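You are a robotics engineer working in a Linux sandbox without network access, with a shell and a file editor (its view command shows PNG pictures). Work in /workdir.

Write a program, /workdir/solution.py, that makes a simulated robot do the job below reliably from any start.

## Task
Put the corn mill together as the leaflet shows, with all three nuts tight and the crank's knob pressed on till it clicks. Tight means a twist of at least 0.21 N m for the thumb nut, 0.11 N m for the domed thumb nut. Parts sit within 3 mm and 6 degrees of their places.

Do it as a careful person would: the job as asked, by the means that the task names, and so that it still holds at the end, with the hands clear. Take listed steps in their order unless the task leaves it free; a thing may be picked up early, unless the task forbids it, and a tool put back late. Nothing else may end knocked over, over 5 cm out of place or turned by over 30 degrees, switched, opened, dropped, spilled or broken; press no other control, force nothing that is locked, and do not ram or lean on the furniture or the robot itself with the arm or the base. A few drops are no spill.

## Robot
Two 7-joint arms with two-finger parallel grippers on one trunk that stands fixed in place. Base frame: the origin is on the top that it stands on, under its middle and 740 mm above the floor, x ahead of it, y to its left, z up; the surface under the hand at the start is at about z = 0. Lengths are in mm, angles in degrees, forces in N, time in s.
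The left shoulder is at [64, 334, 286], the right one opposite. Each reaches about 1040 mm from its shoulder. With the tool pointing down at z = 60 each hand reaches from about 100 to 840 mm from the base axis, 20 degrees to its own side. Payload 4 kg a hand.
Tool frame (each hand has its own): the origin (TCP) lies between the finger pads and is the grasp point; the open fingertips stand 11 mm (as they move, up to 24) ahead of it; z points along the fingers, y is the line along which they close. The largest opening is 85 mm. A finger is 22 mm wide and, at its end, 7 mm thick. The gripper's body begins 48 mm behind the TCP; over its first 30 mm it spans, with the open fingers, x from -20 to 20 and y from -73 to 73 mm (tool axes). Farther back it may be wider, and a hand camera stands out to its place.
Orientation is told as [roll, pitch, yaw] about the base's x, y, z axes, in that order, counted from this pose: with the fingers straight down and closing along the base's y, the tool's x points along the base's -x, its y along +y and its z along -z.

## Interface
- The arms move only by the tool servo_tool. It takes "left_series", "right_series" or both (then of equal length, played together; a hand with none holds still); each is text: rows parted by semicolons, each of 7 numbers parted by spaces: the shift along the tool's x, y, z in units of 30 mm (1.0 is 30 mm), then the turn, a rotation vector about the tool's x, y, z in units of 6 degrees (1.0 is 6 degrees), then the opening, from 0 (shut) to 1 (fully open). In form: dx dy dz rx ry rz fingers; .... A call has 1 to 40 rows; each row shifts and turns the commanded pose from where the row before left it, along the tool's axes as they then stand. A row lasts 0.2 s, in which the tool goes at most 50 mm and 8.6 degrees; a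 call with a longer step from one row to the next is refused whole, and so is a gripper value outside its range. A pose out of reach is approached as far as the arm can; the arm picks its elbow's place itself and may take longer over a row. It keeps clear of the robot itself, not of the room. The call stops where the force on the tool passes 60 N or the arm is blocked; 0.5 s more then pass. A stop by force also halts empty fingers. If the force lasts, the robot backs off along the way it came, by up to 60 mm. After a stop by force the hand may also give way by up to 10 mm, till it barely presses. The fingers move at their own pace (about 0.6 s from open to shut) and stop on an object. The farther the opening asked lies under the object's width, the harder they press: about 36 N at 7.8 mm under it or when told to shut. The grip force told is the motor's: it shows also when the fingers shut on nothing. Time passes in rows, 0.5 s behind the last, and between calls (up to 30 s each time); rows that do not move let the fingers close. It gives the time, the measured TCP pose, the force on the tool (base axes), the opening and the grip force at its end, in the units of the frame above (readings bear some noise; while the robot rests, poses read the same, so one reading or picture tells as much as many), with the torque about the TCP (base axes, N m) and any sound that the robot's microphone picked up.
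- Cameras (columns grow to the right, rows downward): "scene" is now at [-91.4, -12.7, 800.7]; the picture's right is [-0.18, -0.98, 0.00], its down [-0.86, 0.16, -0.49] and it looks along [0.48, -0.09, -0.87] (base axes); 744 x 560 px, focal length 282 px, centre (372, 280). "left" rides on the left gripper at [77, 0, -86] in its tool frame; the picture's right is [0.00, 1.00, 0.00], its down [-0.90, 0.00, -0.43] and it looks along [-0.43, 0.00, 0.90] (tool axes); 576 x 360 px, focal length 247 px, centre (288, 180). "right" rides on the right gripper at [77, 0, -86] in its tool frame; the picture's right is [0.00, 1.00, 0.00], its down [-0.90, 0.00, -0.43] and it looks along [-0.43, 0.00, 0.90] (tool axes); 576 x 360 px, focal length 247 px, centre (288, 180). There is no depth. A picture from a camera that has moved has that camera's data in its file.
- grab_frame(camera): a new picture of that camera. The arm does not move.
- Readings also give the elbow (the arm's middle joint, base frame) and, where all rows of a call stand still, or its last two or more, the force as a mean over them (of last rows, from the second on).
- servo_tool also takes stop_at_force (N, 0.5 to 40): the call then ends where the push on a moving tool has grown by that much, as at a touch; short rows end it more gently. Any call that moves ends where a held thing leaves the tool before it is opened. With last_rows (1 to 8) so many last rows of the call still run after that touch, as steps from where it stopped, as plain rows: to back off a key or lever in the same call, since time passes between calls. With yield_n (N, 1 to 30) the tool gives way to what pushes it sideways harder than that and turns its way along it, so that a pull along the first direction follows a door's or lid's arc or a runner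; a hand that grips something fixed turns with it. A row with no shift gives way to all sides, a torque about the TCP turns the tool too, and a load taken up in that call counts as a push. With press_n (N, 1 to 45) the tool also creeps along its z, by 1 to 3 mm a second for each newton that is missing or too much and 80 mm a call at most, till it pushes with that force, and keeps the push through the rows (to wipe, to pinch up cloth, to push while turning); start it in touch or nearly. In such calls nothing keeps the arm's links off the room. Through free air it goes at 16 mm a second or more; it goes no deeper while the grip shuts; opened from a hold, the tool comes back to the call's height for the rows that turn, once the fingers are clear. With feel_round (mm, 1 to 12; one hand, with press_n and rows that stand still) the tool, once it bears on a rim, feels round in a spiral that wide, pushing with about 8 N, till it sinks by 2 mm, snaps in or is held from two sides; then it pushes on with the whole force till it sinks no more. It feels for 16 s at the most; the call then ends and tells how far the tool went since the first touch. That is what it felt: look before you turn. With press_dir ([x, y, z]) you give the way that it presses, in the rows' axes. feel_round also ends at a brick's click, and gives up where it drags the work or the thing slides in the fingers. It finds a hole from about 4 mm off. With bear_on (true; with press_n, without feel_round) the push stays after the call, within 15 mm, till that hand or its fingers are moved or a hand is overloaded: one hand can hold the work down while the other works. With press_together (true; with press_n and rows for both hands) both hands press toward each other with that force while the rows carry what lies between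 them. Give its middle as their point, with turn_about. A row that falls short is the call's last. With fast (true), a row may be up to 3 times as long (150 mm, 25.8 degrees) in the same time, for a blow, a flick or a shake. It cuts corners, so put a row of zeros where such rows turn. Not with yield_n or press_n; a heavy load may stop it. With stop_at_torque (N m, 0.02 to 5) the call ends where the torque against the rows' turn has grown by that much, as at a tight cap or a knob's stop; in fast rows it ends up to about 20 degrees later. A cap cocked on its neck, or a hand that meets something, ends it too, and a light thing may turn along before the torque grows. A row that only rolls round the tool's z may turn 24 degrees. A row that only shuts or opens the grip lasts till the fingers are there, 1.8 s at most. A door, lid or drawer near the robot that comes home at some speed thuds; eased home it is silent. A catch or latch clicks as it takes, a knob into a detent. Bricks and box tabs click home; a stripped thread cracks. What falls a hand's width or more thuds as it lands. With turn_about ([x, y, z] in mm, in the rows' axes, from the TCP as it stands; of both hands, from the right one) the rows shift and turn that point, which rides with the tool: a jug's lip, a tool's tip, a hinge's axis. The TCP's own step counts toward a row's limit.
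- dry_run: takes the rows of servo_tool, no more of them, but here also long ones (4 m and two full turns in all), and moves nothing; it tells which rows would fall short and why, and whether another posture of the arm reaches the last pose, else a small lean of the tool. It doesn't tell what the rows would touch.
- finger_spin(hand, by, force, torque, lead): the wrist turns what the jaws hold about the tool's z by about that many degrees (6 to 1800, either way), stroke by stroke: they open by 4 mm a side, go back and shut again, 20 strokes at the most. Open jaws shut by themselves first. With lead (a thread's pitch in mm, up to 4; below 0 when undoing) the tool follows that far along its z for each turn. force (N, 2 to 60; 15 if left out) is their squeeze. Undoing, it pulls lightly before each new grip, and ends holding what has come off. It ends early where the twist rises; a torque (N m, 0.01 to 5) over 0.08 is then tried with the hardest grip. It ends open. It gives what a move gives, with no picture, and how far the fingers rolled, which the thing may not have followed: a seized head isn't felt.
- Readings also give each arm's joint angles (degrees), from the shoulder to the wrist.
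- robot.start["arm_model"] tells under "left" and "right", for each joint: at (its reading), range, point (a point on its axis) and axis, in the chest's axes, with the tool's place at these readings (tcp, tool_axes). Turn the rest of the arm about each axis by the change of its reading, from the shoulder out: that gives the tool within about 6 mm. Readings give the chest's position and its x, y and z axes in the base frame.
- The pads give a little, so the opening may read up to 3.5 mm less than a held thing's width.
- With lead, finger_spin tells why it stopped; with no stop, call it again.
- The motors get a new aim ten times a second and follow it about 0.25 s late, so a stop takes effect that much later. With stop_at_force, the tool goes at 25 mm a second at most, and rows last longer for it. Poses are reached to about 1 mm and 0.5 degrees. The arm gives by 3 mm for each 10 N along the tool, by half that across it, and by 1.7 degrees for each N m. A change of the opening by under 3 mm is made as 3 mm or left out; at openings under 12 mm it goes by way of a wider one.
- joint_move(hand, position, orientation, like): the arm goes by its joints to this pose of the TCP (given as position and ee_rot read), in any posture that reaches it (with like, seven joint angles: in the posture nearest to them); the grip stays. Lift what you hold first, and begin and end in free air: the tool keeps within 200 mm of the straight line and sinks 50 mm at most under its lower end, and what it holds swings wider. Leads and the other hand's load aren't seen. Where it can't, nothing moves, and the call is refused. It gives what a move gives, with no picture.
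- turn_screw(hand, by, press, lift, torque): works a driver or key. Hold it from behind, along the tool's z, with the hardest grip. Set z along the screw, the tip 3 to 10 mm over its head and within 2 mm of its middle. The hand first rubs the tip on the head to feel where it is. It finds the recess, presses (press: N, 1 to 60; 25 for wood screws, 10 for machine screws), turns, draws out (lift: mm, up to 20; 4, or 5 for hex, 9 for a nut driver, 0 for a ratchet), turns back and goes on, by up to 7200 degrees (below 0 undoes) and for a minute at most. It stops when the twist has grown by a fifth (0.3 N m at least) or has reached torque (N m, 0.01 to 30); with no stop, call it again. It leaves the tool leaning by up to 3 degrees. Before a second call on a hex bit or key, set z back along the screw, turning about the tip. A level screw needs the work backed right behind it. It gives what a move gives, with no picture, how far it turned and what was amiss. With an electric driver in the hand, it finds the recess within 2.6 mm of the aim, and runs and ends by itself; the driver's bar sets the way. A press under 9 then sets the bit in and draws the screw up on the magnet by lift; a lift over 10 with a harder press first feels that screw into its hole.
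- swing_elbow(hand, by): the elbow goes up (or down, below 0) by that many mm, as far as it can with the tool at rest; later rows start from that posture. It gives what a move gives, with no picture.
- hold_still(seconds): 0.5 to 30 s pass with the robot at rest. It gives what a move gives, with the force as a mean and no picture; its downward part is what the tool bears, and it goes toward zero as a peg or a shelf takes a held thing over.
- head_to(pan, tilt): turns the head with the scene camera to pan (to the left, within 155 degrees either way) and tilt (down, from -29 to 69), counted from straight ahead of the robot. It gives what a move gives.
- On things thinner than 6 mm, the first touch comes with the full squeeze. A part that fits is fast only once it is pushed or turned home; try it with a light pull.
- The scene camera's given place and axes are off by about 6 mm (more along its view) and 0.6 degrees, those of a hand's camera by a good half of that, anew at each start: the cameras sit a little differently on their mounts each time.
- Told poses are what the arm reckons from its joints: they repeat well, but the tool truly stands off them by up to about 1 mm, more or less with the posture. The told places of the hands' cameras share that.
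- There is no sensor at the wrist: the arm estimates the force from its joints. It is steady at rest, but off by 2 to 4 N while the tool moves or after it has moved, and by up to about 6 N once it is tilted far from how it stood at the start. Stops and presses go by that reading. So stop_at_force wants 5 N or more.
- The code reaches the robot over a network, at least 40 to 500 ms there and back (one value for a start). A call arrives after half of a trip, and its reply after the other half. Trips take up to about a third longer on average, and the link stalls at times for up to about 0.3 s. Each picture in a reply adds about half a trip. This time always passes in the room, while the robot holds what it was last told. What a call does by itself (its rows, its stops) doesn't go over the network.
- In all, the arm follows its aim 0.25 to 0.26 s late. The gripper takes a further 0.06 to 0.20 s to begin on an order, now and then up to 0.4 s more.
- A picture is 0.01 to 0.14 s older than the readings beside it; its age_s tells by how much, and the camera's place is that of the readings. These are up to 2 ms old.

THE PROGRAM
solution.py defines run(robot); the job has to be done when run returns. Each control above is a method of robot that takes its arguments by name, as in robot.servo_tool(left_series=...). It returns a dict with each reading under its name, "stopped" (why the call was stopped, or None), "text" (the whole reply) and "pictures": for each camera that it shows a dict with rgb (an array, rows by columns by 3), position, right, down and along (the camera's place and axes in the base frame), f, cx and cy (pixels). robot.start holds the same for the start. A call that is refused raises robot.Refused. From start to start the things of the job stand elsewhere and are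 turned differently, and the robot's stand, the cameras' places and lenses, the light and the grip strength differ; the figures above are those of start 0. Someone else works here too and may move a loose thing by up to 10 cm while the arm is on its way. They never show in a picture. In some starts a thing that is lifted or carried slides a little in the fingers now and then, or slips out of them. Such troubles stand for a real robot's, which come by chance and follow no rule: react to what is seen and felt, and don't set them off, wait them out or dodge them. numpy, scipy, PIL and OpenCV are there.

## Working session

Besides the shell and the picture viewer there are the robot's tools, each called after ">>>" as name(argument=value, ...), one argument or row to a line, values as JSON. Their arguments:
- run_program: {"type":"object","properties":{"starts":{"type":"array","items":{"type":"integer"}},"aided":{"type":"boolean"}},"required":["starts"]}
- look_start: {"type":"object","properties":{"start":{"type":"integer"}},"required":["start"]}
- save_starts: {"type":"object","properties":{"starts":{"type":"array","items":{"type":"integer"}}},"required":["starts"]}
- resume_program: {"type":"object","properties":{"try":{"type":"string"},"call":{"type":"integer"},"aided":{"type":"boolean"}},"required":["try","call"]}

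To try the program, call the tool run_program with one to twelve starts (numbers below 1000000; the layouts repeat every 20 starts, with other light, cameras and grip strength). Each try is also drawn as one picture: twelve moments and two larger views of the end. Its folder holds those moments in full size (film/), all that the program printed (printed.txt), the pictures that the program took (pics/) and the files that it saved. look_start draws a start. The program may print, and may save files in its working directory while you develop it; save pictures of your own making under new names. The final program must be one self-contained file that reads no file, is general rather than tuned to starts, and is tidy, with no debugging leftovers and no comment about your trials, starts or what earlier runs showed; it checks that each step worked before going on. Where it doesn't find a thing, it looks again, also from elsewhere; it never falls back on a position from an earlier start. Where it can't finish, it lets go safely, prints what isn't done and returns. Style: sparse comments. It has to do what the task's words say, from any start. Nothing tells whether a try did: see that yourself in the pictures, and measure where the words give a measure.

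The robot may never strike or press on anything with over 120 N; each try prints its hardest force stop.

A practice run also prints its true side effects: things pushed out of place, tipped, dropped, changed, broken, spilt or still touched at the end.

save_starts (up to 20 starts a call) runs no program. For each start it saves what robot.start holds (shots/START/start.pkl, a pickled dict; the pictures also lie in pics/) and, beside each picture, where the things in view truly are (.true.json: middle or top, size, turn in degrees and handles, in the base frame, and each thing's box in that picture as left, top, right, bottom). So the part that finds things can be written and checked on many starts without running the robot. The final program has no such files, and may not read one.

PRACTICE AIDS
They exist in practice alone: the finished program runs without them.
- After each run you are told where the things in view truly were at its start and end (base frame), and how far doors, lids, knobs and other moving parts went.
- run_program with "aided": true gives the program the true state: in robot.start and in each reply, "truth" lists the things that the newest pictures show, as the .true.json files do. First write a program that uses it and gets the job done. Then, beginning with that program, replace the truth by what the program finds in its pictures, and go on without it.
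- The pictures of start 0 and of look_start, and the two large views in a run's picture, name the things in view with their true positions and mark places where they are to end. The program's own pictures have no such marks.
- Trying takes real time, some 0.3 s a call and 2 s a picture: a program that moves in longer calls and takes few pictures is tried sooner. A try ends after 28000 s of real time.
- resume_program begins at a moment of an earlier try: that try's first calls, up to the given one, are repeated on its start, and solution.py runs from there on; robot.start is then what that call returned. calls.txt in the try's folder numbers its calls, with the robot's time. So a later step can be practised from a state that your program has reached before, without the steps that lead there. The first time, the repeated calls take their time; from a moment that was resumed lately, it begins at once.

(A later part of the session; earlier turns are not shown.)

```bash
cd /workdir; cat src/g_fit.py src/h_find.py
```

```text
class Outline:
    """Those edges of a thing that a view should show."""

    def __init__(self, view, thing, others=(), spacing=2.5, edges=None):
        self.view, self.thing, self.edges, self.share = view, thing, edges, 1.0
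        if edges is None:
            eye = apply(inverse(thing.T), view.eye)
            edges = thing.model.edges(eye, spacing * np.linalg.norm(eye - thing.model.middle) / view.f)
            edges = edges[~thing.model.hides(edges[:, :3], eye)]
            self.edges = edges[view.shows(apply(thing.T, edges[:, :3]), [o for o in others if o is not thing])]
            self.share = len(self.edges) / max(len(edges), 1)

    def pixels(self, T=None):
        T = self.thing.T if T is None else T
        return self.view.project(self.edges[:, :3] @ np.swapaxes(T[..., :3, :3], -1, -2) + T[..., None, :3, 3])

    def normals(self, T=None):
        T = self.thing.T if T is None else T
        along = self.view.project(apply(T, self.edges[:, :3] + 0.1 * self.edges[:, 3:])) - self.pixels(T)
        return unit(along[:, ::-1] * [1, -1])

    def match(self, reach):
        """For each point the picture's nearest clear edge: its pixel, the normal, and how sure it is."""
        pixels, normals, (width, height) = self.pixels(), self.normals(), self.view.size
        offsets = np.arange(-round(4 * reach) - 6, round(4 * reach) + 7) / 2
        probes = np.clip(pixels[:, None] + offsets[:, None] * normals[:, None], 1, [width - 2, height - 2])
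        probes[..., 1] += self.view.direction(normals)[:, None] * height
        c = cv2.remap(self.view.contrast.reshape(-1, width), probes.astype(np.float32), None, cv2.INTER_CUBIC)
        before, here, after = c[:, 5:-7], c[:, 6:-6], c[:, 7:-5]
        sure = sureness(here - np.minimum(c[:, :-12], c[:, 12:])) * ((here > before) & (here >= after))
        peaks = offsets[6:-6] + 0.25 * (after - before) / np.maximum(2 * here - before - after, 1e-6)
        best = np.arange(len(c)), np.argmax(sure * np.abs(here) ** 0.25 * np.exp(-0.5 * (offsets[6:-6] / reach) ** 2), 1)
        return pixels + np.clip(peaks[best], -2 * reach, 2 * reach)[:, None] * normals, normals, sure[best]

    def score(self):
        """The share of the edges that the picture bears out."""
        if len(self.edges) < 8:
            return 0.0
        targets, _, sure = self.match(1.0)
        return float(np.mean(sure * np.exp(-np.sum((targets - self.pixels()) ** 2, 1) / (2 * 0.7 ** 2))))

    def rough_scores(self, T, shifts):
        """Scores of the pose T under many small shifts."""
        poses = np.tile(T, (len(shifts), 1, 1))
        poses[:, :3, 3] += shifts
        u, v = np.clip(np.rint(self.pixels(poses)).astype(int), 0, self.view.size - 1).transpose(2, 0, 1)
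        return self.view.ridges[self.view.direction(self.normals(T)), v, u].mean(1)


def adjust(outlines, place, spread, reaches=(2.5, 1.5, 1.0, 0.7)):
    """Finds the numbers, of the given spread about 0, with which place() lays the outlines on the pictures."""
    outlines, spread = [o for o in outlines if len(o.edges)], np.asarray(spread, float)
    x = np.zeros(len(spread))
    for reach in reaches if outlines else ():
        place(x)
        targets, normals, sure = map(np.concatenate, zip(*[o.match(reach) for o in outlines]))

        def misses(values):
            place(values)
            return np.sum((np.vstack([o.pixels() for o in outlines]) - targets) * normals, 1)
        miss = misses(x)
        J = np.stack([(misses(x + step) - miss) * 100 for step in np.eye(len(x)) / 100], 1)
        step = np.zeros(len(x))
        for _ in range(4):
            weighted = J.T * sure / (1 + ((miss + J @ step) / (0.6 * reach)) ** 2)
            step = -np.linalg.solve(weighted @ J + np.diag(spread ** -2.0), weighted @ miss + x / spread ** 2)
        x += step
    place(x)
    return x


def twist(values):
    """A shift and a turn from six numbers."""
    return shift(*values[:3]) @ turn(values[3:], 1)


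def pad_edges():
    """The edges of the wide open finger pads that their camera sees, in the tool frame."""
    far, near, face, seam, back, root, tip = -9.9, 9.6, 42.25, 45.05, 50.35, -24.9, 9.9
    lines = np.array([[(far, face, root), (far, face, tip)], [(far, face, tip), (near, face, tip)],
                      [(near, face, tip), (near, back, tip)], [(near, seam, root), (near, seam, tip)],
                      [(near, back, root), (near, back, tip)], [(near, seam, root), (near, back, root)]])
    return np.vstack([segment(0.85 * a + 0.15 * b, 0.15 * a + 0.85 * b, 1.0)
                      for side in (-1, 1) for a, b in lines * [1, side, 1]])


def calibrate(arm, views):
    """Finds how the camera sits on the hand from its own open fingers; tells how well they fit."""
    outlines = [Outline(view, Thing(MAST, view.tool), edges=pad_edges()) for view in views]
    told, across = arm.camera, np.arange(-10, 10.1, 0.5)
    shifts = np.array(list(itertools.product(across, across, range(-18, 19, 2))))

    def place(values):
        arm.camera = told @ twist(values + rough)
        for view in views:
            view.T = view.tool @ arm.camera
    rough = np.zeros(6)
    place(rough)
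    rough[:3] = shifts[np.argmax(sum(o.rough_scores(o.thing.T, -shifts @ o.view.T[:3, :3].T) for o in outlines))]
    adjust(outlines, place, [3, 3, 5, 0.2, 0.2, 0.3], (2, 1.5, 1, 1, 0.7))
    return np.mean([o.score() for o in outlines])


# ---------------------------------------------------------------- finding things

# Log red and log blue over green, counted from the table's: the two ends of a look's range, and its width.
LOOKS = {'grey': ((0.11, 0.08), (0.15, 0.13), 0.06), 'cream': ((0.10, 0.06), (0.18, -0.08), 0.06),
         'wood': ((0.22, -0.14), (0.50, -0.60), 0.08), 'brass': ((0.10, -0.08), (0.40, -1.00), 0.10),
         'brown': ((0.28, 0.00), (0.70, -0.35), 0.12), 'red': ((0.25, -0.02), (1.70, -0.08), 0.08)}
CELL = 2.0


def colour_masks(view, room):
    log = np.log(cv2.GaussianBlur(view.rgb, (0, 0), 0.8) + 8)
    chroma = log[..., [0, 2]] - log[..., [1]]
    ground = view.on_level(view.pixels()[::3, ::3].reshape(-1, 2))
    free = view.shows(ground, [room.mast], border=-1)
    table = chroma[::3, ::3].reshape(-1, 2)[free & (room.edge_distance(ground) > 0)]
    if len(table) < 100:
        return {look: np.zeros(chroma.shape[:2], np.float32) for look in LOOKS}
    chroma -= np.median(table[table.sum(1) < np.percentile(table.sum(1), 15) + 0.12], 0)
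    free = cv2.resize(free.reshape(chroma[::3, ::3, 0].shape).astype(np.float32), tuple(view.size.tolist()))
    masks = {}
    for look, (a, b, width) in LOOKS.items():
        way = np.subtract(b, a)
        off = chroma - a - np.clip((chroma - a) @ way / (way @ way), 0, 1)[..., None] * way
        foreign = np.clip(np.linalg.norm(chroma, axis=-1) / 0.05 - 1, 0, 1)
        masks[look] = (np.exp(-0.5 * np.sum(off ** 2, -1) / width ** 2) * foreign * free).astype(np.float32)
    masks['grey'] = np.maximum(masks['grey'], (view.rgb.min(2) > 235) * free)
    return masks


@functools.cache
def top_view(model, tilt):
    """The pose of a thing that rests at this tilt, the height of its top, and templates of that top by yaw."""
    rest = turn(Y, tilt) @ shift(*-model.middle)
    rest = raised(rest, -apply(rest, model.hull)[:, 2].min()) if tilt else shift(*-model.middle[:2])
    n = math.ceil((np.linalg.norm(apply(rest, model.hull)[:, :2], axis=1).max() + 10) / CELL)
    ticks, levels = np.arange(-n, n + 1) * CELL, np.arange(1.0, apply(rest, model.hull)[:, 2].max(), 1.5)
    points = apply(inverse(rest), np.stack(np.meshgrid(ticks, ticks, levels), -1))
    heights = (np.any([s.distance(points) < 0.5 for s in model.solids if s.look == model.look], 0) * levels).max(-1)
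    top = (heights > 0).astype(np.float32)
    rim = cv2.dilate(top, np.ones((9, 9))) - cv2.dilate(top, np.ones((3, 3)))
    if model.look == 'grey' and tilt in (0, 180):  # steel mirrors the table, except on top
        top *= heights > np.percentile(heights[heights > 0], 80) - 3
    template = top / top.sum() - 0.7 * rim / rim.sum()
    period = (model.period or 1) if tilt in (0, 180) else 360
    yaws = np.linspace(0, period, math.ceil(period / min(20, 1000 / model.radius)), endpoint=False)
    turned = [cv2.warpAffine(template, cv2.getRotationMatrix2D((n, n), -yaw, 1), template.shape) for yaw in yaws]
    return rest, np.percentile(heights[top > 0], [50, 90]).mean(), dict(zip(yaws, turned))


def guesses(view, room, model, tilt, count):
    """Poses at which the picture has a patch of the thing's colour and shape."""
    rest, level, templates = top_view(model, tilt)
    view.masks = view.masks or colour_masks(view, room)
    xs, ys = [np.arange(max(-half, at - 480), min(half, at + 480), CELL)
              for half, at in zip(room.HALF + 40, apply(inverse(room.table), view.eye))]
    points = apply(room.table, np.stack(np.meshgrid(xs, ys, [level]), -1)[:, :, 0])
    plan = cv2.remap(view.masks[model.look], view.project(points).astype(np.float32), None, cv2.INTER_LINEAR)
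    answers = np.array([cv2.filter2D(plan, -1, t, borderType=cv2.BORDER_CONSTANT) for t in templates.values()])
    best, found = answers.max(0), []
    for _ in range(count):
        i, j = np.unravel_index(best.argmax(), best.shape)
        if best[i, j] < 0.2:
            break
        yaw = list(templates)[answers[:, i, j].argmax()] + heading(room.table[:, 0])
        found.append(shift(*points[i, j, :2]) @ turn(Z, yaw) @ rest)
        cv2.circle(best, (int(j), int(i)), round(model.radius / CELL / 2) + 4, 0, -1)
    return found


def spun(thing, degrees):
    """The thing's pose, turned about the upright through its middle."""
    return shift(*thing.centre) @ turn(Z, degrees) @ shift(*-thing.centre) @ thing.T


def has_yaw(thing):
    return bool(thing.model.period) or abs(thing.T[2, 2]) < 0.9


def seek(thing, views, others, reach, turns=(0,)):
    """Slides and turns the thing on its level to where its edges lie best on the pictures'."""
    best, others = (-1.0, thing.T), [other for other in others if other is not thing]
    for T in [spun(thing, angle) for angle in turns]:
        trial = Thing(thing.model, T)
        outlines = [Outline(view, trial, others, 3 + thing.model.radius / 20) for view in views]
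        outlines = [o for o in outlines if len(o.edges) > 4]
        if outlines:
            step = 1.2 * min(np.linalg.norm(o.view.eye - trial.centre) / o.view.f for o in outlines)
            ticks = np.arange(-math.ceil(reach / step), math.ceil(reach / step) + 1) * step
            shifts = np.stack(np.meshgrid(ticks, ticks, [0]), -1).reshape(-1, 3)
            scores = sum(o.rough_scores(T, shifts) * o.share for o in outlines) / (sum(o.share for o in outlines) + 0.1)
            if scores.max() > best[0]:
                best = scores.max(), shift(*shifts[scores.argmax()]) @ T
    thing.T = best[1]


def settle(thing, views, others, spread=3.0):
    """Fits the thing's place on its level; tells how well the pictures bear it out, and how much of it they show."""
    start, centre = thing.T, thing.centre

    def place(values):
        thing.T = shift(*centre) @ twist([values[0], values[1], 0, 0, 0, values[2]]) @ shift(*-centre) @ start
    outlines = [Outline(view, thing, others) for view in views]
    turning = min(4, 30 * spread / thing.model.radius) if has_yaw(thing) else 1e-3
    adjust(outlines, place, [spread, spread, turning], (2, 1.3, 1, 0.7))
    return support(outlines)


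def support(outlines):
    shares = np.array([o.share for o in outlines])
    return float(shares @ [o.score() for o in outlines] / max(shares.sum(), 1e-6)), float(shares.max(initial=0))


def flips(thing):
    """Turns about the upright that leave the thing's patch of colour much the same."""
    if not has_yaw(thing) or thing.model.period in (90, 180) and abs(thing.T[2, 2]) > 0.9:
        return (0,)
    return (0, 90, 180, 270) if thing.model is DRAWER else (0, 180)


def sightings(view, room, model, tilt, count, others):
    """Things of this shape that the picture may show."""
    found = []
    for T in guesses(view, room, model, tilt, count):
        guess = Thing(model, T)
        if any(other.distance(guess.centre[None])[0] < -2 for other in others):
            continue
        for flip in flips(guess):
            thing = Thing(model, spun(guess, flip))
            turns = np.arange(-2, 3) * min(8, 300 / model.radius) if has_yaw(thing) else (0,)
            seek(thing, [view], others, 7 + 0.13 * model.radius, turns)
            score, share = settle(thing, [view], others)
            if score > 0.35 and share > 0.3 and room.edge_distance(thing.centre) > 0:
                found.append(thing)
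    return found


def evidence(thing, views, known):
    """How well the views bear the thing out, counting no edge that lies on a known thing."""
    weight = total = 0.0
    for view in views:
        outline = Outline(view, thing, known)
        count = len(outline.edges)
        if count:
            behind = view.on_level(outline.pixels(), 1.0)
            for other in known:
                bare = ~other.hides(behind, view.eye, -1.5)
                outline.edges, behind = outline.edges[bare], behind[bare]
            worth = (outline.share * len(outline.edges) / count * 400 / np.linalg.norm(view.eye - thing.centre)) ** 2
            weight, total = weight + worth, total + worth * outline.score()
    return total / (weight + 0.15)


def overlap(thing, other):
    near = np.linalg.norm(thing.centre - other.centre) < thing.model.radius + other.model.radius
    return near and other.distance(apply(thing.T, thing.model.hull)).min() < -1.5


def showing(thing, views):
    return [view for view in views if np.linalg.norm(view.eye - thing.centre) < 500 + 2 * thing.model.radius
            and view.shows(apply(thing.T, thing.model.hull[::9])).mean() > 0.2]


def identify(candidates, views, known, wanted):
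    """Picks the candidates that the views bear out best, as many of each kind as are wanted."""
    distinct, found = [], []
    for thing in candidates:
        settle(thing, showing(thing, views), known)
        if not any(thing.model is other.model and same_place(thing, other) for other in distinct):
            distinct.append(thing)
    wanted = list(wanted)
    while True:
        distinct = [thing for thing in distinct
                    if thing.model in wanted and not any(overlap(thing, other) for other in known + found)]
        scores = [evidence(thing, showing(thing, views), known + found) for thing in distinct]
        if max(scores, default=0) < 0.36:
            return found
        found.append(distinct.pop(np.argmax(scores)))
        found[-1].score = max(scores); found[-1].rivals = [(t.name, round(s, 2), round(np.linalg.norm(t.centre - found[-1].centre))) for t, s in zip([t for t in distinct], np.delete(scores, np.argmax(scores)))]
        wanted.remove(found[-1].model)


def same_place(thing, other):
    return thing.distance(apply(other.T, other.model.hull)).max() < 1.5 and (
        not has_yaw(thing) or thing.model.period in (90, 180) or np.abs(thing.T - other.T)[:3, :3].max() < 0.5)


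def refit(thing, view, others, spread=3.0):
    """Fits the thing near where it was last seen; tells the score and how much of it the view shows."""
    start = thing.T
    kept = settle(thing, [view], others, spread), thing.T
    thing.T = start
    seek(thing, [view], others, 7, np.arange(-2, 3) * min(4, 120 / thing.model.radius) if has_yaw(thing) else (0,))
    support_ = settle(thing, [view], others)
    if support_[0] < kept[0][0] + 0.08:
        support_, thing.T = kept
    return support_
```

```bash
cd /workdir; cat src/i_plan.py src/k_job.py
```

```text
# ---------------------------------------------------------------- choosing grips

class Grip:
    """A way to hold a part: the tool's axis runs through `at`, and the fingertips stay above the level `low`."""

    def __init__(self, at, width, low, yaw=0.0, tilt=0.0, cost=0.0):
        bite = (at[2] - low - 11 * abs(math.sin(math.radians(tilt)))) / math.cos(math.radians(tilt))
        self.T = tool_pose(at, yaw, tilt) @ shift(z=bite - fingertip(width))
        self.width, self.wide, self.cost, self.tilt = width, width + 16, cost + abs(tilt) / 3, tilt


def grips(at, width, low, yaws=(0,), tilts=(0, -15, 15, -30, 30, -45, 45), cost=0.0):
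    return [Grip(at, width, low, yaw, tilt, cost) for yaw in yaws for tilt in tilts]


BOTH_WAYS = 0, 180
GRIPS = {
    DRAWER: grips((-20, -42.5, 38), 7.6, 30, BOTH_WAYS, (0,)) + grips((20, -42.5, 38), 7.6, 30, BOTH_WAYS, (0,)),
    RING_BURR: grips((0, 0, 19), 55.6, 9.5),
    SPINDLE: grips((0, 0, 112), 10, 94, (0, 30, 60)),
    CONE_BURR: grips((0, 0, 27), 21, 19),
    HOPPER: grips((0, 51.3, 51), 3.5, 43.5) + grips((0, -51.3, 51), 3.5, 43.5),
    SLEEVE: grips((0, 0, 63), 20, 48),
    BRIDGE: grips((0, 0, 7), 32, 2, tilts=(0, -15, 15)),
    BUSH: grips((0, 0, 19), 27, 13.5),
    THUMB_NUT: grips((0, 0, 9.5), 29.5, 3),
    SETTING_RING: grips((0, 0, 9), 34, 2),
    CRANK: grips((36, 0, 7), 13.6, 2, BOTH_WAYS, (0, -15, 15)),
    DOMED_NUT: grips((0, 0, 7), 25, 2),
    KNOB: [Grip((0, 0, 33), 32, 33 - 8 * math.cos(math.radians(t)) - 11 * math.sin(math.radians(abs(t))), 0, t)
           for t in (30, 40, -40, 50, -50, 60, -60, 70, -70, 83, -83)],
}
HOVER = 95.0


class Plan:
    """An arm, a grip, and the tool's pose in the part's frame where it is taken and where it is put."""

    def __init__(self, cost, arm, grip, take, put):
        self.cost, self.arm, self.grip, self.take, self.put = cost, arm, grip, take, put


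def spins(model):
    return [turn(Z, angle) for angle in range(0, 360, model.period or 15)]


def strain(arm, tool, heights, hand, ignore):
    """How awkward it is to come straight down to this tool pose: inf if it cannot be done."""
    if (apply(tool, hand[:, :3])[:, 2] - hand[:, 3]).min() < 0.3:
        return np.inf
    qs = [arm.chain.posture(raised(tool, h)) for h in (0, heights[-1])]
    if qs[0] is None or qs[1] is None or np.abs(qs[0] - qs[1]).max() > 60:
        return np.inf
    qs = [arm.chain.refine(raised(tool, h), qs[0] + (qs[1] - qs[0]) * h / heights[-1]) for h in heights]
    if any(q is None for q in qs):
        return np.inf
    qs = np.array(qs)
    free, slack = arm.room.clearance(arm, qs, hand, ignore, other=False).min(), arm.chain.slack(qs)
    if free < 1.5 or slack < 3:
        return np.inf
    return max(15 - free, 0) + 60 / slack + max(np.abs(qs[:, 6]).max() - 70, 0) / 10 + max(45 - qs[:, 3].min(), 0) / 3


def levels(top):
    return np.unique(np.r_[0, 8, np.arange(20, top, 22), top])


def best_hold(arm, thing, T, grip, top):
    """The least awkward way to have the thing at T in this grip: its strain, and the tool in the thing's frame."""
    hand = np.vstack([hand_spheres(grip.wide), hand_spheres(grip.width)[:24]])
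    holds = [spin @ grip.T for spin in spins(thing.model)]
    return min(((strain(arm, T @ hold, levels(top), hand, [thing]), hold) for hold in holds), key=lambda pair: pair[0])


def plan_move(arms, thing, goal, top):
    """The best plan to take the thing and lower it onto the goal from that height, or None."""
    best = None
    for grip in sorted(GRIPS[thing.model], key=lambda grip: grip.cost):
        if best and best.cost < grip.cost + 4:
            break
        for arm in arms:
            taking, take = best_hold(arm, thing, thing.T, grip, HOVER)
            putting, put = best_hold(arm, thing, goal, grip, top) if taking < np.inf else (np.inf, None)
            cost = grip.cost + taking + putting
            if cost < (best.cost if best else np.inf):
                best = Plan(cost, arm, grip, take, put)
    return best


# ---------------------------------------------------------------- the job

def fit_in_hand(arm, view):
    """Fits how the load sits between the fingers; tells how well the picture bears it out."""
    load, start = arm.load, arm.load.own

    def place(values):
        load.own = shift(values[0], values[1], values[2]) @ shift(z=15) @ turn(Y, values[3]) @ shift(z=-15) @ start
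    outlines = [Outline(view, load)]
    adjust(outlines, place, [1.5, 0.2, 0.5, 1.0], (3, 2, 1.3, 1, 0.7))
    return support(outlines)[0]


class Job:
    def __init__(self, robot):
        self.room = Room(find_table(View(robot.start['pictures']['scene'])))
        self.arms = [Arm(robot, name, self.room) for name in ('left', 'right')]

    def loose(self, model):
        return [thing for thing in self.room.things if thing.model is model and (not thing.base or thing.base.model is HOLDER)]

    @property
    def case(self):
        return self.loose(CASE)[0]

    def confirm(self, thing, view):
        thing = thing.base if thing.model is SPINDLE else thing
        before = thing.T
        score, share = refit(thing, view, self.room.things, 0.5 if thing.model is CASE else 3.0)
        note('confirm', thing.name, score, share, (thing.T - before)[:3, 3], rotvec(inverse(before) @ thing.T))
        return score > 0.35

    def take(self, thing, plan):
        arm, grip = plan.arm, plan.grip
        note('take', thing.name, arm.name, grip.tilt, plan.cost)
        arm.travel(raised(thing.T @ plan.take, HOVER), [thing.T @ plan.take])
        arm.fingers(grip.wide)
        if not self.confirm(thing, self.room.look(arm)):
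            raise Trouble(f'the {thing.name} is not where it was')
        tool = thing.T @ plan.take
        stopped = arm.line(raised(tool, 25), step=25) or arm.line(tool, step=5, stop_at_force=15)
        if stopped:
            raise Trouble(stopped)
        arm.fingers(0)
        note('gripped', arm.gap, arm.squeeze, arm.force, (inverse(tool) @ arm.T)[:3, 3])
        thing.ride_on(arm)
        arm.load = thing
        thing.own = shift(y=inverse(plan.take)[1, 3] - thing.own[1, 3]) @ thing.own
        stopped = arm.line(raised(tool, 40), step=10) or arm.line(raised(tool, HOVER + 30), step=25)
        note('lifted', stopped, arm.gap, arm.force)

    def aim_at(self, arm, seat, plan):
        """Looks at the load and the case; gives the tool's pose that has the load on its seat."""
        view = self.room.look(arm)
        before = arm.load.own
        score = fit_in_hand(arm, view)
        note('in hand', score, (arm.load.own - before)[:3, 3], rotvec(arm.load.own @ inverse(before)))
        self.confirm(self.case, view)
        return self.case.T @ seat @ plan.put @ inverse(plan.take) @ inverse(arm.load.own)

    def let_go(self, arm, seat, plan, up):
        thing = arm.load
        note('let go at', (inverse(self.case.T @ seat) @ thing.T)[:3, 3], arm.force)
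        arm.load, thing.base, thing.own = None, self.case, seat
        arm.fingers(plan.grip.wide - 4)
        arm.line(raised(arm.aim, 20), step=8)
        arm.line(raised(arm.aim, up - 20), step=25)

    def sink(self, arm, tool, push=8):
        for _ in range(3):
            stopped = arm.line(raised(tool, -2), step=4, stop_at_force=7)
            left = arm.T[2, 3] - tool[2, 3]
            note('sink', stopped, arm.T[:3, 3] - tool[:3, 3], arm.force)
            if left < 2:
                break
            stopped = arm.play([arm.aim] * 5, press_n=push, feel_round=5, press_dir=(-arm.T[2, :3]).tolist())
            note('feel', stopped, arm.T[:3, 3] - tool[:3, 3], arm.force)
            tool = shift(*(arm.T[:2, 3] - tool[:2, 3])) @ tool
            if arm.T[2, 3] - tool[2, 3] < 2:
                break
        stopped = arm.play([arm.aim] * 6, press_n=push, press_dir=(-arm.T[2, :3]).tolist())
        note('press', stopped, arm.T[:3, 3] - tool[:3, 3], arm.force)
        return arm.T[2, 3] - tool[2, 3]

    def bring(self, model, seat, entry):
        thing, top = self.loose(model)[0], entry + 40
        plan = plan_move(self.arms, thing, self.case.T @ seat, top)
        if plan is None:
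            raise Trouble(f'no grip for the {thing.name}')
        self.take(thing, plan)
        arm = plan.arm
        tool = self.case.T @ seat @ plan.put
        arm.travel(raised(tool, top), [tool])
        tool = self.aim_at(arm, seat, plan)
        arm.line(raised(tool, entry + 4), step=15)
        return plan, self.aim_at(arm, seat, plan)

    def put_on(self, model, seat, entry):
        plan, tool = self.bring(model, seat, entry)
        plan.arm.line(raised(tool, entry + 3))
        left = self.sink(plan.arm, tool)
        if left > 4:
            raise Trouble(f'the {model.name} stuck {left:.1f} high')
        self.let_go(plan.arm, seat, plan, max(entry + 40, 80))
        self.room.look(plan.arm)

    def slide_in_drawer(self):
        seat = shift(0, -21.3, 12)
        out = shift(0, -114, 2.5) @ seat
        plan, tool = self.bring(DRAWER, out, 20)
        arm, inward = plan.arm, self.case.T[:3, 1]
        arm.line(tool, step=10)
        tool = self.aim_at(arm, out, plan)
        arm.line(tool)
        for side, up in (0, 0), (0, 1.5), (0, -2), (1.5, 0), (-1.5, 0):
            mouth = shift(*self.case.T[:3, :3] @ [side, 0, up]) @ tool
            arm.line(mouth)
            stopped = arm.line(shift(*inward * 22) @ mouth, step=2.5, stop_at_force=6)
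            note('mouth', stopped, (inverse(self.case.T @ seat) @ arm.load.T)[:3, 3], arm.force)
            if not stopped:
                break
        else:
            raise Trouble('the drawer does not enter')
        stopped = arm.line(shift(*inward * 86) @ raised(tool, -1), step=5, stop_at_force=8)
        note('slid', stopped, (inverse(self.case.T @ seat) @ arm.load.T)[:3, 3], arm.force)
        drawer = arm.load
        self.let_go(arm, shift(y=-28) @ seat, plan, 80)
        view = self.room.look(arm)
        self.confirm(self.case, view)
        pushes = [Grip((0, -76, 23), 0, 15, yaw).T for yaw in (90, -90)]
        push = min(pushes, key=lambda T: strain(arm, self.case.T @ shift(y=-38) @ seat @ T, levels(80), hand_spheres(0), []))
        start = self.case.T @ shift(y=-38) @ seat @ push
        arm.fingers(0)
        arm.travel(raised(start, 80))
        arm.line(start, step=20)
        stopped = arm.line(shift(*inward * 25) @ start, step=5)
        note('pushed', stopped, (inverse(start) @ arm.T)[:3, 3], arm.force)
        stopped = arm.line(shift(*inward * 42) @ start, step=1.5, stop_at_force=5)
        note('pushed', stopped, (inverse(start) @ arm.T)[:3, 3], arm.force)
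        arm.line(shift(*inward * 25) @ start, step=10)
        arm.line(raised(arm.aim, 90), step=25)
        drawer.own = seat
        arm.fingers(60)
        view = self.room.look(arm)
        self.confirm(self.case, view)
        self.confirm(drawer, view)

    def screw_on(self, model, seat, entry, torque):
        plan, tool = self.bring(model, seat, entry)
        arm = plan.arm
        arm.line(raised(tool, entry + 3))
        stopped = arm.line(tool, step=2, stop_at_force=5)
        note('set on', stopped, arm.T[:3, 3] - tool[:3, 3], arm.force)
        for _ in range(5):
            reply = arm.call('finger_spin', hand=arm.name, by=1800, lead=1.5, torque=torque)
            arm.aim = arm.T
            note('spin', reply['stopped'], arm.T[:3, 3] - tool[:3, 3], arm.force)
            self.room.look(arm)
            if reply['stopped']:
                break
        arm.opening = arm.gap / FULL_GAP
        self.let_go(arm, seat, plan, 80)
        self.room.look(arm)

    def press_knob(self):
        seat = shift(PIN_X, 0, 201)
        plan, tool = self.bring(KNOB, seat, 23)
        arm = plan.arm
        arm.line(raised(tool, 25))
        self.sink(arm, tool)
        for push in (15, 25, 35):
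            stopped = arm.play([arm.aim] * 8, press_n=push, press_dir=(-arm.T[2, :3]).tolist())
            note('press knob', push, stopped, arm.T[:3, 3] - tool[:3, 3], arm.force)
        self.let_go(arm, seat, plan, 80)
        self.room.look(arm)

    def steps(self):
        return [self.slide_in_drawer,
                lambda: self.put_on(RING_BURR, shift(z=74), 8),
                lambda: self.put_on(SPINDLE, shift(z=61), 21),
                lambda: self.put_on(CONE_BURR, shift(z=84), 130),
                lambda: self.put_on(HOPPER, shift(z=93), 120),
                lambda: self.put_on(SLEEVE, shift(POST_X, 0, 74), 103),
                lambda: self.put_on(SLEEVE, shift(-POST_X, 0, 74), 103),
                lambda: self.put_on(BRIDGE, shift(z=150), 63),
                lambda: self.put_on(BUSH, shift(z=150), 63),
                lambda: self.screw_on(THUMB_NUT, shift(POST_X, 0, 162), 15, 0.3),
                lambda: self.screw_on(THUMB_NUT, shift(-POST_X, 0, 162), 15, 0.3),
                lambda: self.put_on(SETTING_RING, shift(z=174), 39),
                lambda: self.put_on(CRANK, shift(z=190), 23),
                lambda: self.screw_on(DOMED_NUT, shift(z=201), 12, 0.16),
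                self.press_knob]
```

```bash
cd /workdir; for f in build harness run_aided logs tl data t_plan t_ident survey_core run_survey; do echo "#### $f"; cat dev/$f.py; done; ls runs
```

```text
#### build
"""build.py runner last [run step]"""
import sys,glob,pickle,base64,zlib,numpy as np
s=''.join(open(f).read() for f in sorted(glob.glob('/workdir/src/*.py')))+open('/workdir/dev/harness.py').read()
s+='LAST = %s\n'%sys.argv[2]
if len(sys.argv)>3:
    d=pickle.load(open(glob.glob(f'/workdir/runs/{sys.argv[3]}*/log.pkl')[0],'rb'))
    st=dict([x for x in d['states'] if x['step']==int(sys.argv[4])][-1]); st['start']={k:v for k,v in d['start'].items() if k not in('truth','text')}
    st['start']['pictures']={k:dict(p,rgb=p['rgb'] if k=='scene' else p['rgb']*0) for k,p in st['start']['pictures'].items()}
    s+='import zlib\nSTATE = pickle.loads(zlib.decompress(base64.b64decode(%r)))\nBASE = STATE["call"]\n'%base64.b64encode(zlib.compress(pickle.dumps(st)))
    print('resume at call',st['call'],glob.glob(f'/workdir/runs/{sys.argv[3]}*'))
else: s+='STATE, BASE = None, 0\n'
s+=open(f'/workdir/dev/run_{sys.argv[1]}.py').read()
open('/workdir/solution.py','w').write(s); compile(s,'s','exec')
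#### harness

import pickle, base64, traceback, time, io
np.set_printoptions(precision=2, suppress=True, linewidth=170)
LOG, JOB = [], []
NOTES = open('notes.txt', 'w') if __name__ != '__main__' else None
def note(*a):
    print('[%d %.0fs]' % (len(LOG) + BASE, next((e['reply']['time'] for e in LOG[::-1] if 'time' in e['reply']), 0)), *[round(float(x), 2) if isinstance(x, (float, np.floating)) else x[:70] if isinstance(x, str) and x.startswith('stopped') else x for x in a], file=NOTES, flush=True)
class Tap:
    def __init__(self, robot, start):
        self._r, self.start, self.Refused = robot, start, robot.Refused
    def __getattr__(self, name):
        def f(**k):
            t0, st = time.time(), JOB and state_of(JOB[0], -1)
            try: r = getattr(self._r, name)(**k)
            except self.Refused as e:
                LOG.append(dict(tool=name, args=k, reply={}, refused=str(e))); raise
            LOG.append(dict(tool=name, args=k, reply=r, state=st, wall=(t0, time.time())))
            extra = [l for l in r.get('text', '').split('\n') if not l.startswith(('time', 'left_', 'right_', 'chest', 'head', 'left j', 'right j')) and 'by as much as was asked' not in l]
            if extra and name != 'grab_frame': note('   >>', name, ' | '.join(extra)[:500])
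            return r
        return f
def state_of(job, step):
    th = job.room.things
    def base(t): return None if t.base is None else th.index(t.base) if t.base in th else t.base.name
    return dict(step=step, call=len(LOG) + BASE, table=job.room.table, things=[(t.name, t.own, base(t)) for t in th],
                arms=[(a.camera, a.aim, a.opening) for a in job.arms])
def restore(job, st, now):
    models = {m.name: m for m in globals().values() if isinstance(m, Model)}
    job.room.table = st['table']
    job.room.things = [Thing(models[n], T) for n, T, b in st['things']]
    for t, (n, T, b) in zip(job.room.things, st['things']):
        if b is not None: t.base = job.room.things[b] if isinstance(b, int) else job.arms[b == 'right']
    for a, (c, aim, o) in zip(job.arms, st['arms']):
        if 'left_position' in now: a.read(now)
        a.camera, a.aim, a.opening = c, aim, o
        a.load = next((t for t in job.room.things if t.base is a), None)
#### run_aided

NAMES={'corn mill case':'CASE','meal drawer':'DRAWER','ring burr':'RING_BURR','spindle':'SPINDLE','cone burr':'CONE_BURR','hopper':'HOPPER','sleeve':'SLEEVE','bridge':'BRIDGE','brass bush':'BUSH','thumb nut':'THUMB_NUT','setting ring':'SETTING_RING','crank':'CRANK','domed thumb nut':'DOMED_NUT','crank knob':'KNOB','leaflet':'LEAFLET'}
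def true_pose(t):
    n=t['name']; c=np.array(t['centre'],float)
    T=shift(c[0],c[1],0)@turn(Z,t['yaw'])
    if n=='spindle': T=raised(T,8)
    if n=='crank': T=T@shift(-40)
    if n=='crank knob': T=shift(*c)@turn(Z,t['yaw'])@turn(Y,-t['tilt'])@shift(z=-22.5)
    return T
def truth_survey(job, robot):
    room = job.room
    def add(truth):
        for t in truth:
            if t['name'] not in NAMES or any(o.model is globals()[NAMES[t['name']]] and np.linalg.norm(o.T[:2, 3] - true_pose(t)[:2, 3]) < 10 for o in room.things): continue
            room.things.append(Thing(globals()[NAMES[t['name']]], true_pose(t)))
            if t['name'] == 'spindle': room.things.append(Thing(HOLDER, raised(true_pose(t), -8))); room.things[-2].ride_on(room.things[-1])
    add(robot.start['truth'])
    if not job.loose(LEAFLET): room.things.append(Thing(LEAFLET, room.table @ shift(295) @ turn(Z, -90)))
    for a in job.arms:
        if a.T[2, 3] < 330: a.line(raised(a.T, 330 - a.T[2, 3]))
    for a in job.arms:
        views = [room.look(a)]; add(LOG[-1]['reply']['truth'])
        a.park()
        views.append(room.look(a)); add(LOG[-1]['reply']['truth'])
        note('calibrated', calibrate(a, views))
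    room.look(); add(LOG[-1]['reply']['truth'])
    note(len(room.things), 'things')
def run(robot):
    first = STATE['start'] if STATE else robot.start
    tap, states = Tap(robot, first), []
    try:
        job = Job(tap); JOB.append(job)
        if STATE: restore(job, STATE, robot.start)
        else: truth_survey(job, tap)
        for i, step in enumerate(job.steps()):
            if (STATE['step'] if STATE else 0) <= i < LAST:
                job.arms[0].rest()
                states.append(state_of(job, i)); note('=== step', i)
                if i == 14:
                    knob = job.loose(KNOB)[0]
                    views = [(strain(a, tool_pose(knob.centre + 150 * Z, yaw, tilt), levels(20), hand_spheres(85), []) + abs(tilt), a, tool_pose(knob.centre + 150 * Z, yaw, tilt)) for a in job.arms for yaw in range(0, 360, 30) for tilt in (0, -20, 20)]
                    _, a, T = min(views, key=lambda v: v[0]); a.travel(T); v = job.room.look(a)
                    seek(knob, [v], job.room.things, 6, range(0, 360, 8)); note('knob', settle(knob, [v], job.room.things))
                step()
        job.arms[0].rest()
        states.append(state_of(job, LAST)); note('=== end')
    except Exception:
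        note(traceback.format_exc()[-1500:]); print(traceback.format_exc()[-150:])
    finally:
        pickle.dump(dict(log=LOG, start=first, now=robot.start, states=states, state=STATE), open('log.pkl', 'wb'))
#### logs
exec(open('/workdir/dev/data.py').read())
exec(open('/workdir/dev/harness.py').read()); BASE=0
class Run:
    def __init__(self,name):
        self.dir=glob.glob(f'/workdir/runs/{name}*')[0]
        self.d=pickle.load(open(self.dir+'/log.pkl','rb')); self.log=self.d['log']
        self.base=self.d['state']['call'] if self.d.get('state') else 0
        r=Fake(); r.start=self.d['start']; self.job=Job(r); self.room=self.job.room
    def looks(self): return [i+1+self.base for i,e in enumerate(self.log) if e['tool']=='grab_frame']
    def at(self,call,after=False):
        """restores the state before the given grab_frame call (or after its fits); gives its view"""
        i=call-1-self.base; e=self.log[i]
        now=next((x['reply'] for x in self.log[i::-1] if 'left_position' in x['reply']),self.d['now'])
        st=(self.log[min(i+1,len(self.log)-1)] if after else e).get('state') or [s for s in self.d['states'] if s['call']<=call or s is self.d['states'][0]][-1]
        restore(self.job,st,now)
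        name=e['args']['camera']; arm={a.name:a for a in self.job.arms}.get(name)
        self.truth=e['reply'].get('truth') or []
        return self.room.view(e['reply']['pictures'][name],arm)
    def thing(self,name,k=0): return [t for t in self.room.things if t.name==name][k]
#### tl
import pickle,sys,glob
d=pickle.load(open(glob.glob(f'runs/{sys.argv[1]}*/log.pkl')[0],'rb')); base=d['state']['call'] if d.get('state') else 0
a,b=int(sys.argv[2]),int(sys.argv[3]); names=sys.argv[4:]; last=None
for i,e in enumerate(d['log']):
    if a<=i+1+base<=b:
        s=' '.join('%s%s y%d t%d %s'%(t['name'][:9],[int(x) for x in t['centre']],t['yaw'],t['tilt'],[int(x) for x in t['foot_top_z']]) for t in e['reply'].get('truth') or [] if any(t['name']==n.replace('_',' ') for n in names))
        if s!=last and s: print(i+1+base,e['tool'][:6],s)
        last=s or last
#### data
exec(open('/workdir/dev/lib.py').read())
NAMES={'corn mill case':'CASE','meal drawer':'DRAWER','ring burr':'RING_BURR','spindle':'SPINDLE','cone burr':'CONE_BURR','hopper':'HOPPER','sleeve':'SLEEVE','bridge':'BRIDGE','brass bush':'BUSH','thumb nut':'THUMB_NUT','setting ring':'SETTING_RING','crank':'CRANK','domed thumb nut':'DOMED_NUT','crank knob':'KNOB','leaflet':'LEAFLET'}
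def true_pose(t):
    n=t['name']; c=np.array(t['centre'],float)
    T=shift(c[0],c[1],0)@turn(Z,t['yaw'])
    if n=='spindle': T=raised(T,8)
    if n=='crank': T=T@shift(-40)
    if n=='crank knob': T=shift(*c)@turn(Z,t['yaw'])@turn(Y,-t['tilt'])@shift(z=-22.5)
    return T
class Fake: pass
NOM=shift(77,0,-86)@turn(Y,-25.5)@turn(Z,90)
def load_run(name):
    d=pickle.load(open(f'/workdir/runs/{name}/log.pkl','rb'))
    r=Fake(); r.start=d['start']; room=Room(d['table']); arms=[Arm(r,n,room) for n in ('left','right')]
    views=[]; truth={}
    for e in [dict(truth=d['start'].get('truth'))]+d['log']:
        for t in e['truth'] or []:
            if t['name'] in NAMES: truth.setdefault((t['name'],round(t['centre'][0]),round(t['centre'][1])),t)
    for e in d['log']:
        for i,a in enumerate(arms):
            a.q=e['q'][i]; a.gap=e['gap'][i] if isinstance(e.get('gap'),list) else 85.3
        arm={'left':arms[0],'right':arms[1]}.get(e['hand'])
        if arm: arm.T=e['T']; arm.camera=NOM
        v=room.view(e['pic'],arm); v.told=v.T; v.tag=e.get('tag',''); v.tool=e['T']; v.hand=e['hand']; views.append(v)
    things=[]
    for t in truth.values():
        if any(o.t['name']==t['name'] and np.linalg.norm(np.array(o.t['centre'])-t['centre'])<10 for o in things): continue
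        th=Thing(globals()[NAMES[t['name']]],true_pose(t)); th.t=t; things.append(th)
        if t['name']=='spindle':
            h=Thing(HOLDER,raised(th.T,-8)); h.t=dict(t,name='holder'); things.append(h)
    return room,views,things
def overlay(view,outlines,box=None,size=480,gamma=.75):
    px=np.vstack([o.pixels() for o in outlines]) if outlines else np.array([[0,0],view.size])
    lo,hi=(px.min(0)-8,px.max(0)+8) if box is None else map(np.array,box)
    c=(lo+hi)/2; k=size/(hi-lo).max(); sg=-1 if view.T[2,1]>0 else 1
    M=np.array([[sg*k,0,size/2-sg*k*c[0]],[0,sg*k,size/2-sg*k*c[1]]])
    im=cv2.warpAffine((255*(view.rgb/255)**gamma).astype('u1'),M,(size,size),flags=cv2.INTER_CUBIC)
    for o in outlines:
        for p in o.pixels()@M[:,:2].T+M[:,2]: cv2.circle(im,tuple(np.rint(p*16).astype(int)),16,(0,255,255),-1,cv2.LINE_AA,4)
    return im
def label(im,t): cv2.putText(im,t,(3,14),0,.45,(255,255,0)); return im
sys.path.insert(0,'/workdir/dev'); from grid import tile
def seek_o(o,R=8,step=1.):
    g=np.array([(x,y,0) for x in np.arange(-R,R+.1,step) for y in np.arange(-R,R+.1,step)])
    s=o.rough_scores(o.thing.T,g); o.thing.T=shift(*g[s.argmax()])@o.thing.T
def load_cal(run):
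    room,views,things=load_run(run)
    for a in room.arms:
        vs=[v for v in views if v.arm is a]
        if vs: calibrate(a,vs[:2])
        for v in vs: v.T=v.tool@a.camera
    return room,views,things
#### t_plan
exec(open('dev/data.py').read())
import json
def truth_room(s):
    st,tr=shot(s)
    r=Fake(); r.start=st; room=Room(find_table(View(st['pictures']['scene']))); arms=[Arm(r,n,room) for n in ('left','right')]
    things=[]
    for t in tr:
        if t['name'] not in NAMES or any(o.t['name']==t['name'] and np.linalg.norm(np.array(o.t['centre'])-t['centre'])<10 for o in things): continue
        th=Thing(globals()[NAMES[t['name']]],true_pose(t)); th.t=t; things.append(th)
        if t['name']=='spindle':
            h=Thing(HOLDER,raised(th.T,-8)); h.t=dict(t,name='holder'); things.append(h)
    if not any(t.model is LEAFLET for t in things): things.append(Thing(LEAFLET,room.table@shift(295)@turn(Z,-90)))
    room.things=things
    return room,arms
SEATS=[(DRAWER,shift(0,-21.3-112,11),60),(RING_BURR,shift(z=74),120),(SPINDLE,shift(z=60),60),(CONE_BURR,shift(z=83),160),(HOPPER,shift(z=93),150),(SLEEVE,shift(88,0,74),130),(SLEEVE,shift(-88,0,74),130),(BRIDGE,shift(z=150),90),(BUSH,shift(z=150),90),(THUMB_NUT,shift(88,0,162),80),(THUMB_NUT,shift(-88,0,162),80),(SETTING_RING,shift(z=174),70),(CRANK,shift(z=190),60),(DOMED_NUT,shift(z=201),60),(KNOB,shift(80,0,201),60)]
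if __name__=='__main__':
  for s in map(int,sys.argv[1:]):
    room,arms=truth_room(s); case=[t for t in room.things if t.model is CASE][0]; out=[]; t0=time.time()
    for m,seat,top in SEATS:
        c=[t for t in room.things if t.model is m and not t.base]
        if not c: out.append(m.name[:5]+':--'); continue
        th=c[0]; p=plan_move(arms,th,case.T@seat,top)
        out.append(m.name[:5]+(':%s%d/%d'%(p.arm.name[0],p.grip.tilt,p.cost) if p else ':NONE'))
        th.base=case; th.own=seat if m is not DRAWER else shift(0,-21.3,11)
    print(s,'%.0fs'%(time.time()-t0),' '.join(out),flush=True)
#### t_ident
exec(open('dev/data.py').read())
GROUPS=[[CASE],[DRAWER],[HOPPER],[HOLDER],[BRIDGE],[CRANK],[KNOB],[RING_BURR,SLEEVE,SLEEVE,CONE_BURR],[BUSH,THUMB_NUT,THUMB_NUT,SETTING_RING],[DOMED_NUT]]
for run in sys.argv[1:]:
    room,views,things=load_cal(run); t0=time.time()
    hv=[v for v in views if v.arm]; known=[]
    for g in GROUPS:
        C=[t for m in set(g) for v in hv for t in sightings(v,room,m,83 if m is KNOB else 0,g.count(m)+(1 if m.radius>40 else 3),known)]
        F=identify(C,hv,known,g); known+=F
        for f in F:
            tr=[t for t in things if t.model is f.model]
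            t=min(tr,key=lambda t:np.linalg.norm(t.centre-f.centre)) if tr else None
            print('  %-14s %.2f views %d err %s yaw %s'%(f.name,f.score,len(showing(f,hv)),t and (f.centre-t.centre)[:2].round(1),t and f.model.period and round(wrap(heading(t.T[:,0])-heading(f.T[:,0]),f.model.period),1)),sorted([r for r in f.rivals if r[0]==f.name and (g.count(f.model)==1 or r[1]<.6) or r[2]<15],key=lambda r:-r[1])[:3])
        if len(F)<len(g): print('  MISSING',[m.name for m in g],len(F))
    print(run,len(hv),'views %.0fs'%(time.time()-t0))
#### survey_core

def table_cells(room):
    cells = apply(room.table, [(x, y, 10) for x in range(-385, 386, 22) for y in range(-583, 584, 22)])
    return cells[room.fixed_distance(cells) > 10]


def stations(room, arm, cells):
    found = []
    for x, y in itertools.product(range(-300, 301, 100), range(-500, 501, 100)):
        p = apply(room.table, [x, y, 0])
        azimuth = heading(p - arm.chain.shoulder)
        for twist in (-90, 0, 90):
            for z in (250, 320):
                T = tool_pose(p + z * Z, azimuth + 180 + twist, -10)
                q = arm.chain.posture(T)
                if q is not None and room.clearance(arm, q, hand_spheres(FULL_GAP), other=False)[0] > 25:
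                    arm.lens.T = T @ arm.camera
                    u, v = arm.lens.project(cells).T
                    found.append((arm, T, q, (u > 20) & (u < 556) & (v > 15) & (v < 225) & in_range(arm.lens, cells)))
                    break
    return found


def in_range(view, cells):
    return np.linalg.norm(cells - view.eye, axis=1) < 500


def best_station(options, worth):
    def gain(option):
        arm, T, q, covers = option
        return worth[covers].sum() / (1 + np.abs(q - arm.q).max() / 250)
    return sorted(options, key=gain, reverse=True)
#### run_survey

import pickle
def run(robot):
    room = Room(find_table(View(robot.start['pictures']['scene'])))
    room.things = [Thing(Model('z', Box((0, 150), (-290, 290), (0, 300), T=shift(170) @ turn(Y, 27)), Box((170, 400), (-290, 290), (0, 20)), period=360), room.table)]
    arms = [Arm(robot, n, room) for n in ('left', 'right')]
    log = []
    def snap(a=None):
        name = a.name if a else 'scene'
        o = robot.grab_frame(camera=name)
        log.append(dict(hand=name, T=a and a.T, q=[b.q for b in arms], gap=[b.gap for b in arms], pic=o['pictures'][name], truth=o.get('truth')))
        return room.view(o['pictures'][name], a)
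    def park(a):
        goal = np.r_[a.PARK[:6], np.clip(a.q[6], -120, 120)]
        if np.abs(goal - a.q)[:6].max() > 12:
            for via in a.joint_way(goal, floor=200):
                r = a.joint_step(via); print(a.name, 'park', r, np.abs(a.q - via).max().round(1))
    try:
        for a in arms:
            if a.T[2, 3] < 330: a.line(raised(a.T, 330 - a.T[2, 3]))
        for a in arms: park(a)
        snap()
        cells = table_cells(room)
        cells = cells[room.things[0].distance(cells) > -5]
        options = sum((stations(room, a, cells) for a in arms), [])
        worth = np.ones(len(cells))
        while worth.sum() > 60 and len(log) < 11:
            for arm, T, q, covers in best_station(options, worth):
                twin = arms[arm is arms[0]]
                way = arm.joint_way(q, floor=200) if room.clearance(arm, q, arm.spheres())[0] > 20 else None
                if way is None:
                    park(twin)
                    way = arm.joint_way(q, floor=200) if room.clearance(arm, q, arm.spheres())[0] > 20 else None
                if way: break
            for via in way:
                r = arm.joint_step(via, T if via is q else None); print(arm.name, T[:3, 3].round(), r, np.abs(arm.q - via).max().round(1))
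            v = snap(arm)
            worth[v.shows(cells, border=15) & in_range(v, cells) | covers] = 0
            print(worth.sum(), arm.reply['time'])
    finally:
        pickle.dump(dict(log=log, table=room.table, start={k: v for k, v in robot.start.items()}), open('log.pkl', 'wb'))
002_start10
003_start0
004_start3
005_start0
006_start15
006_start2
006_start7
006_start9
007_start10
007_start6
008_start15
008_start2
008_start7
008_start9
009_start13
010_start10
010_start13
010_start17
010_start2
010_start5
010_start9
011_start10
011_start13
011_start2
011_start9
```

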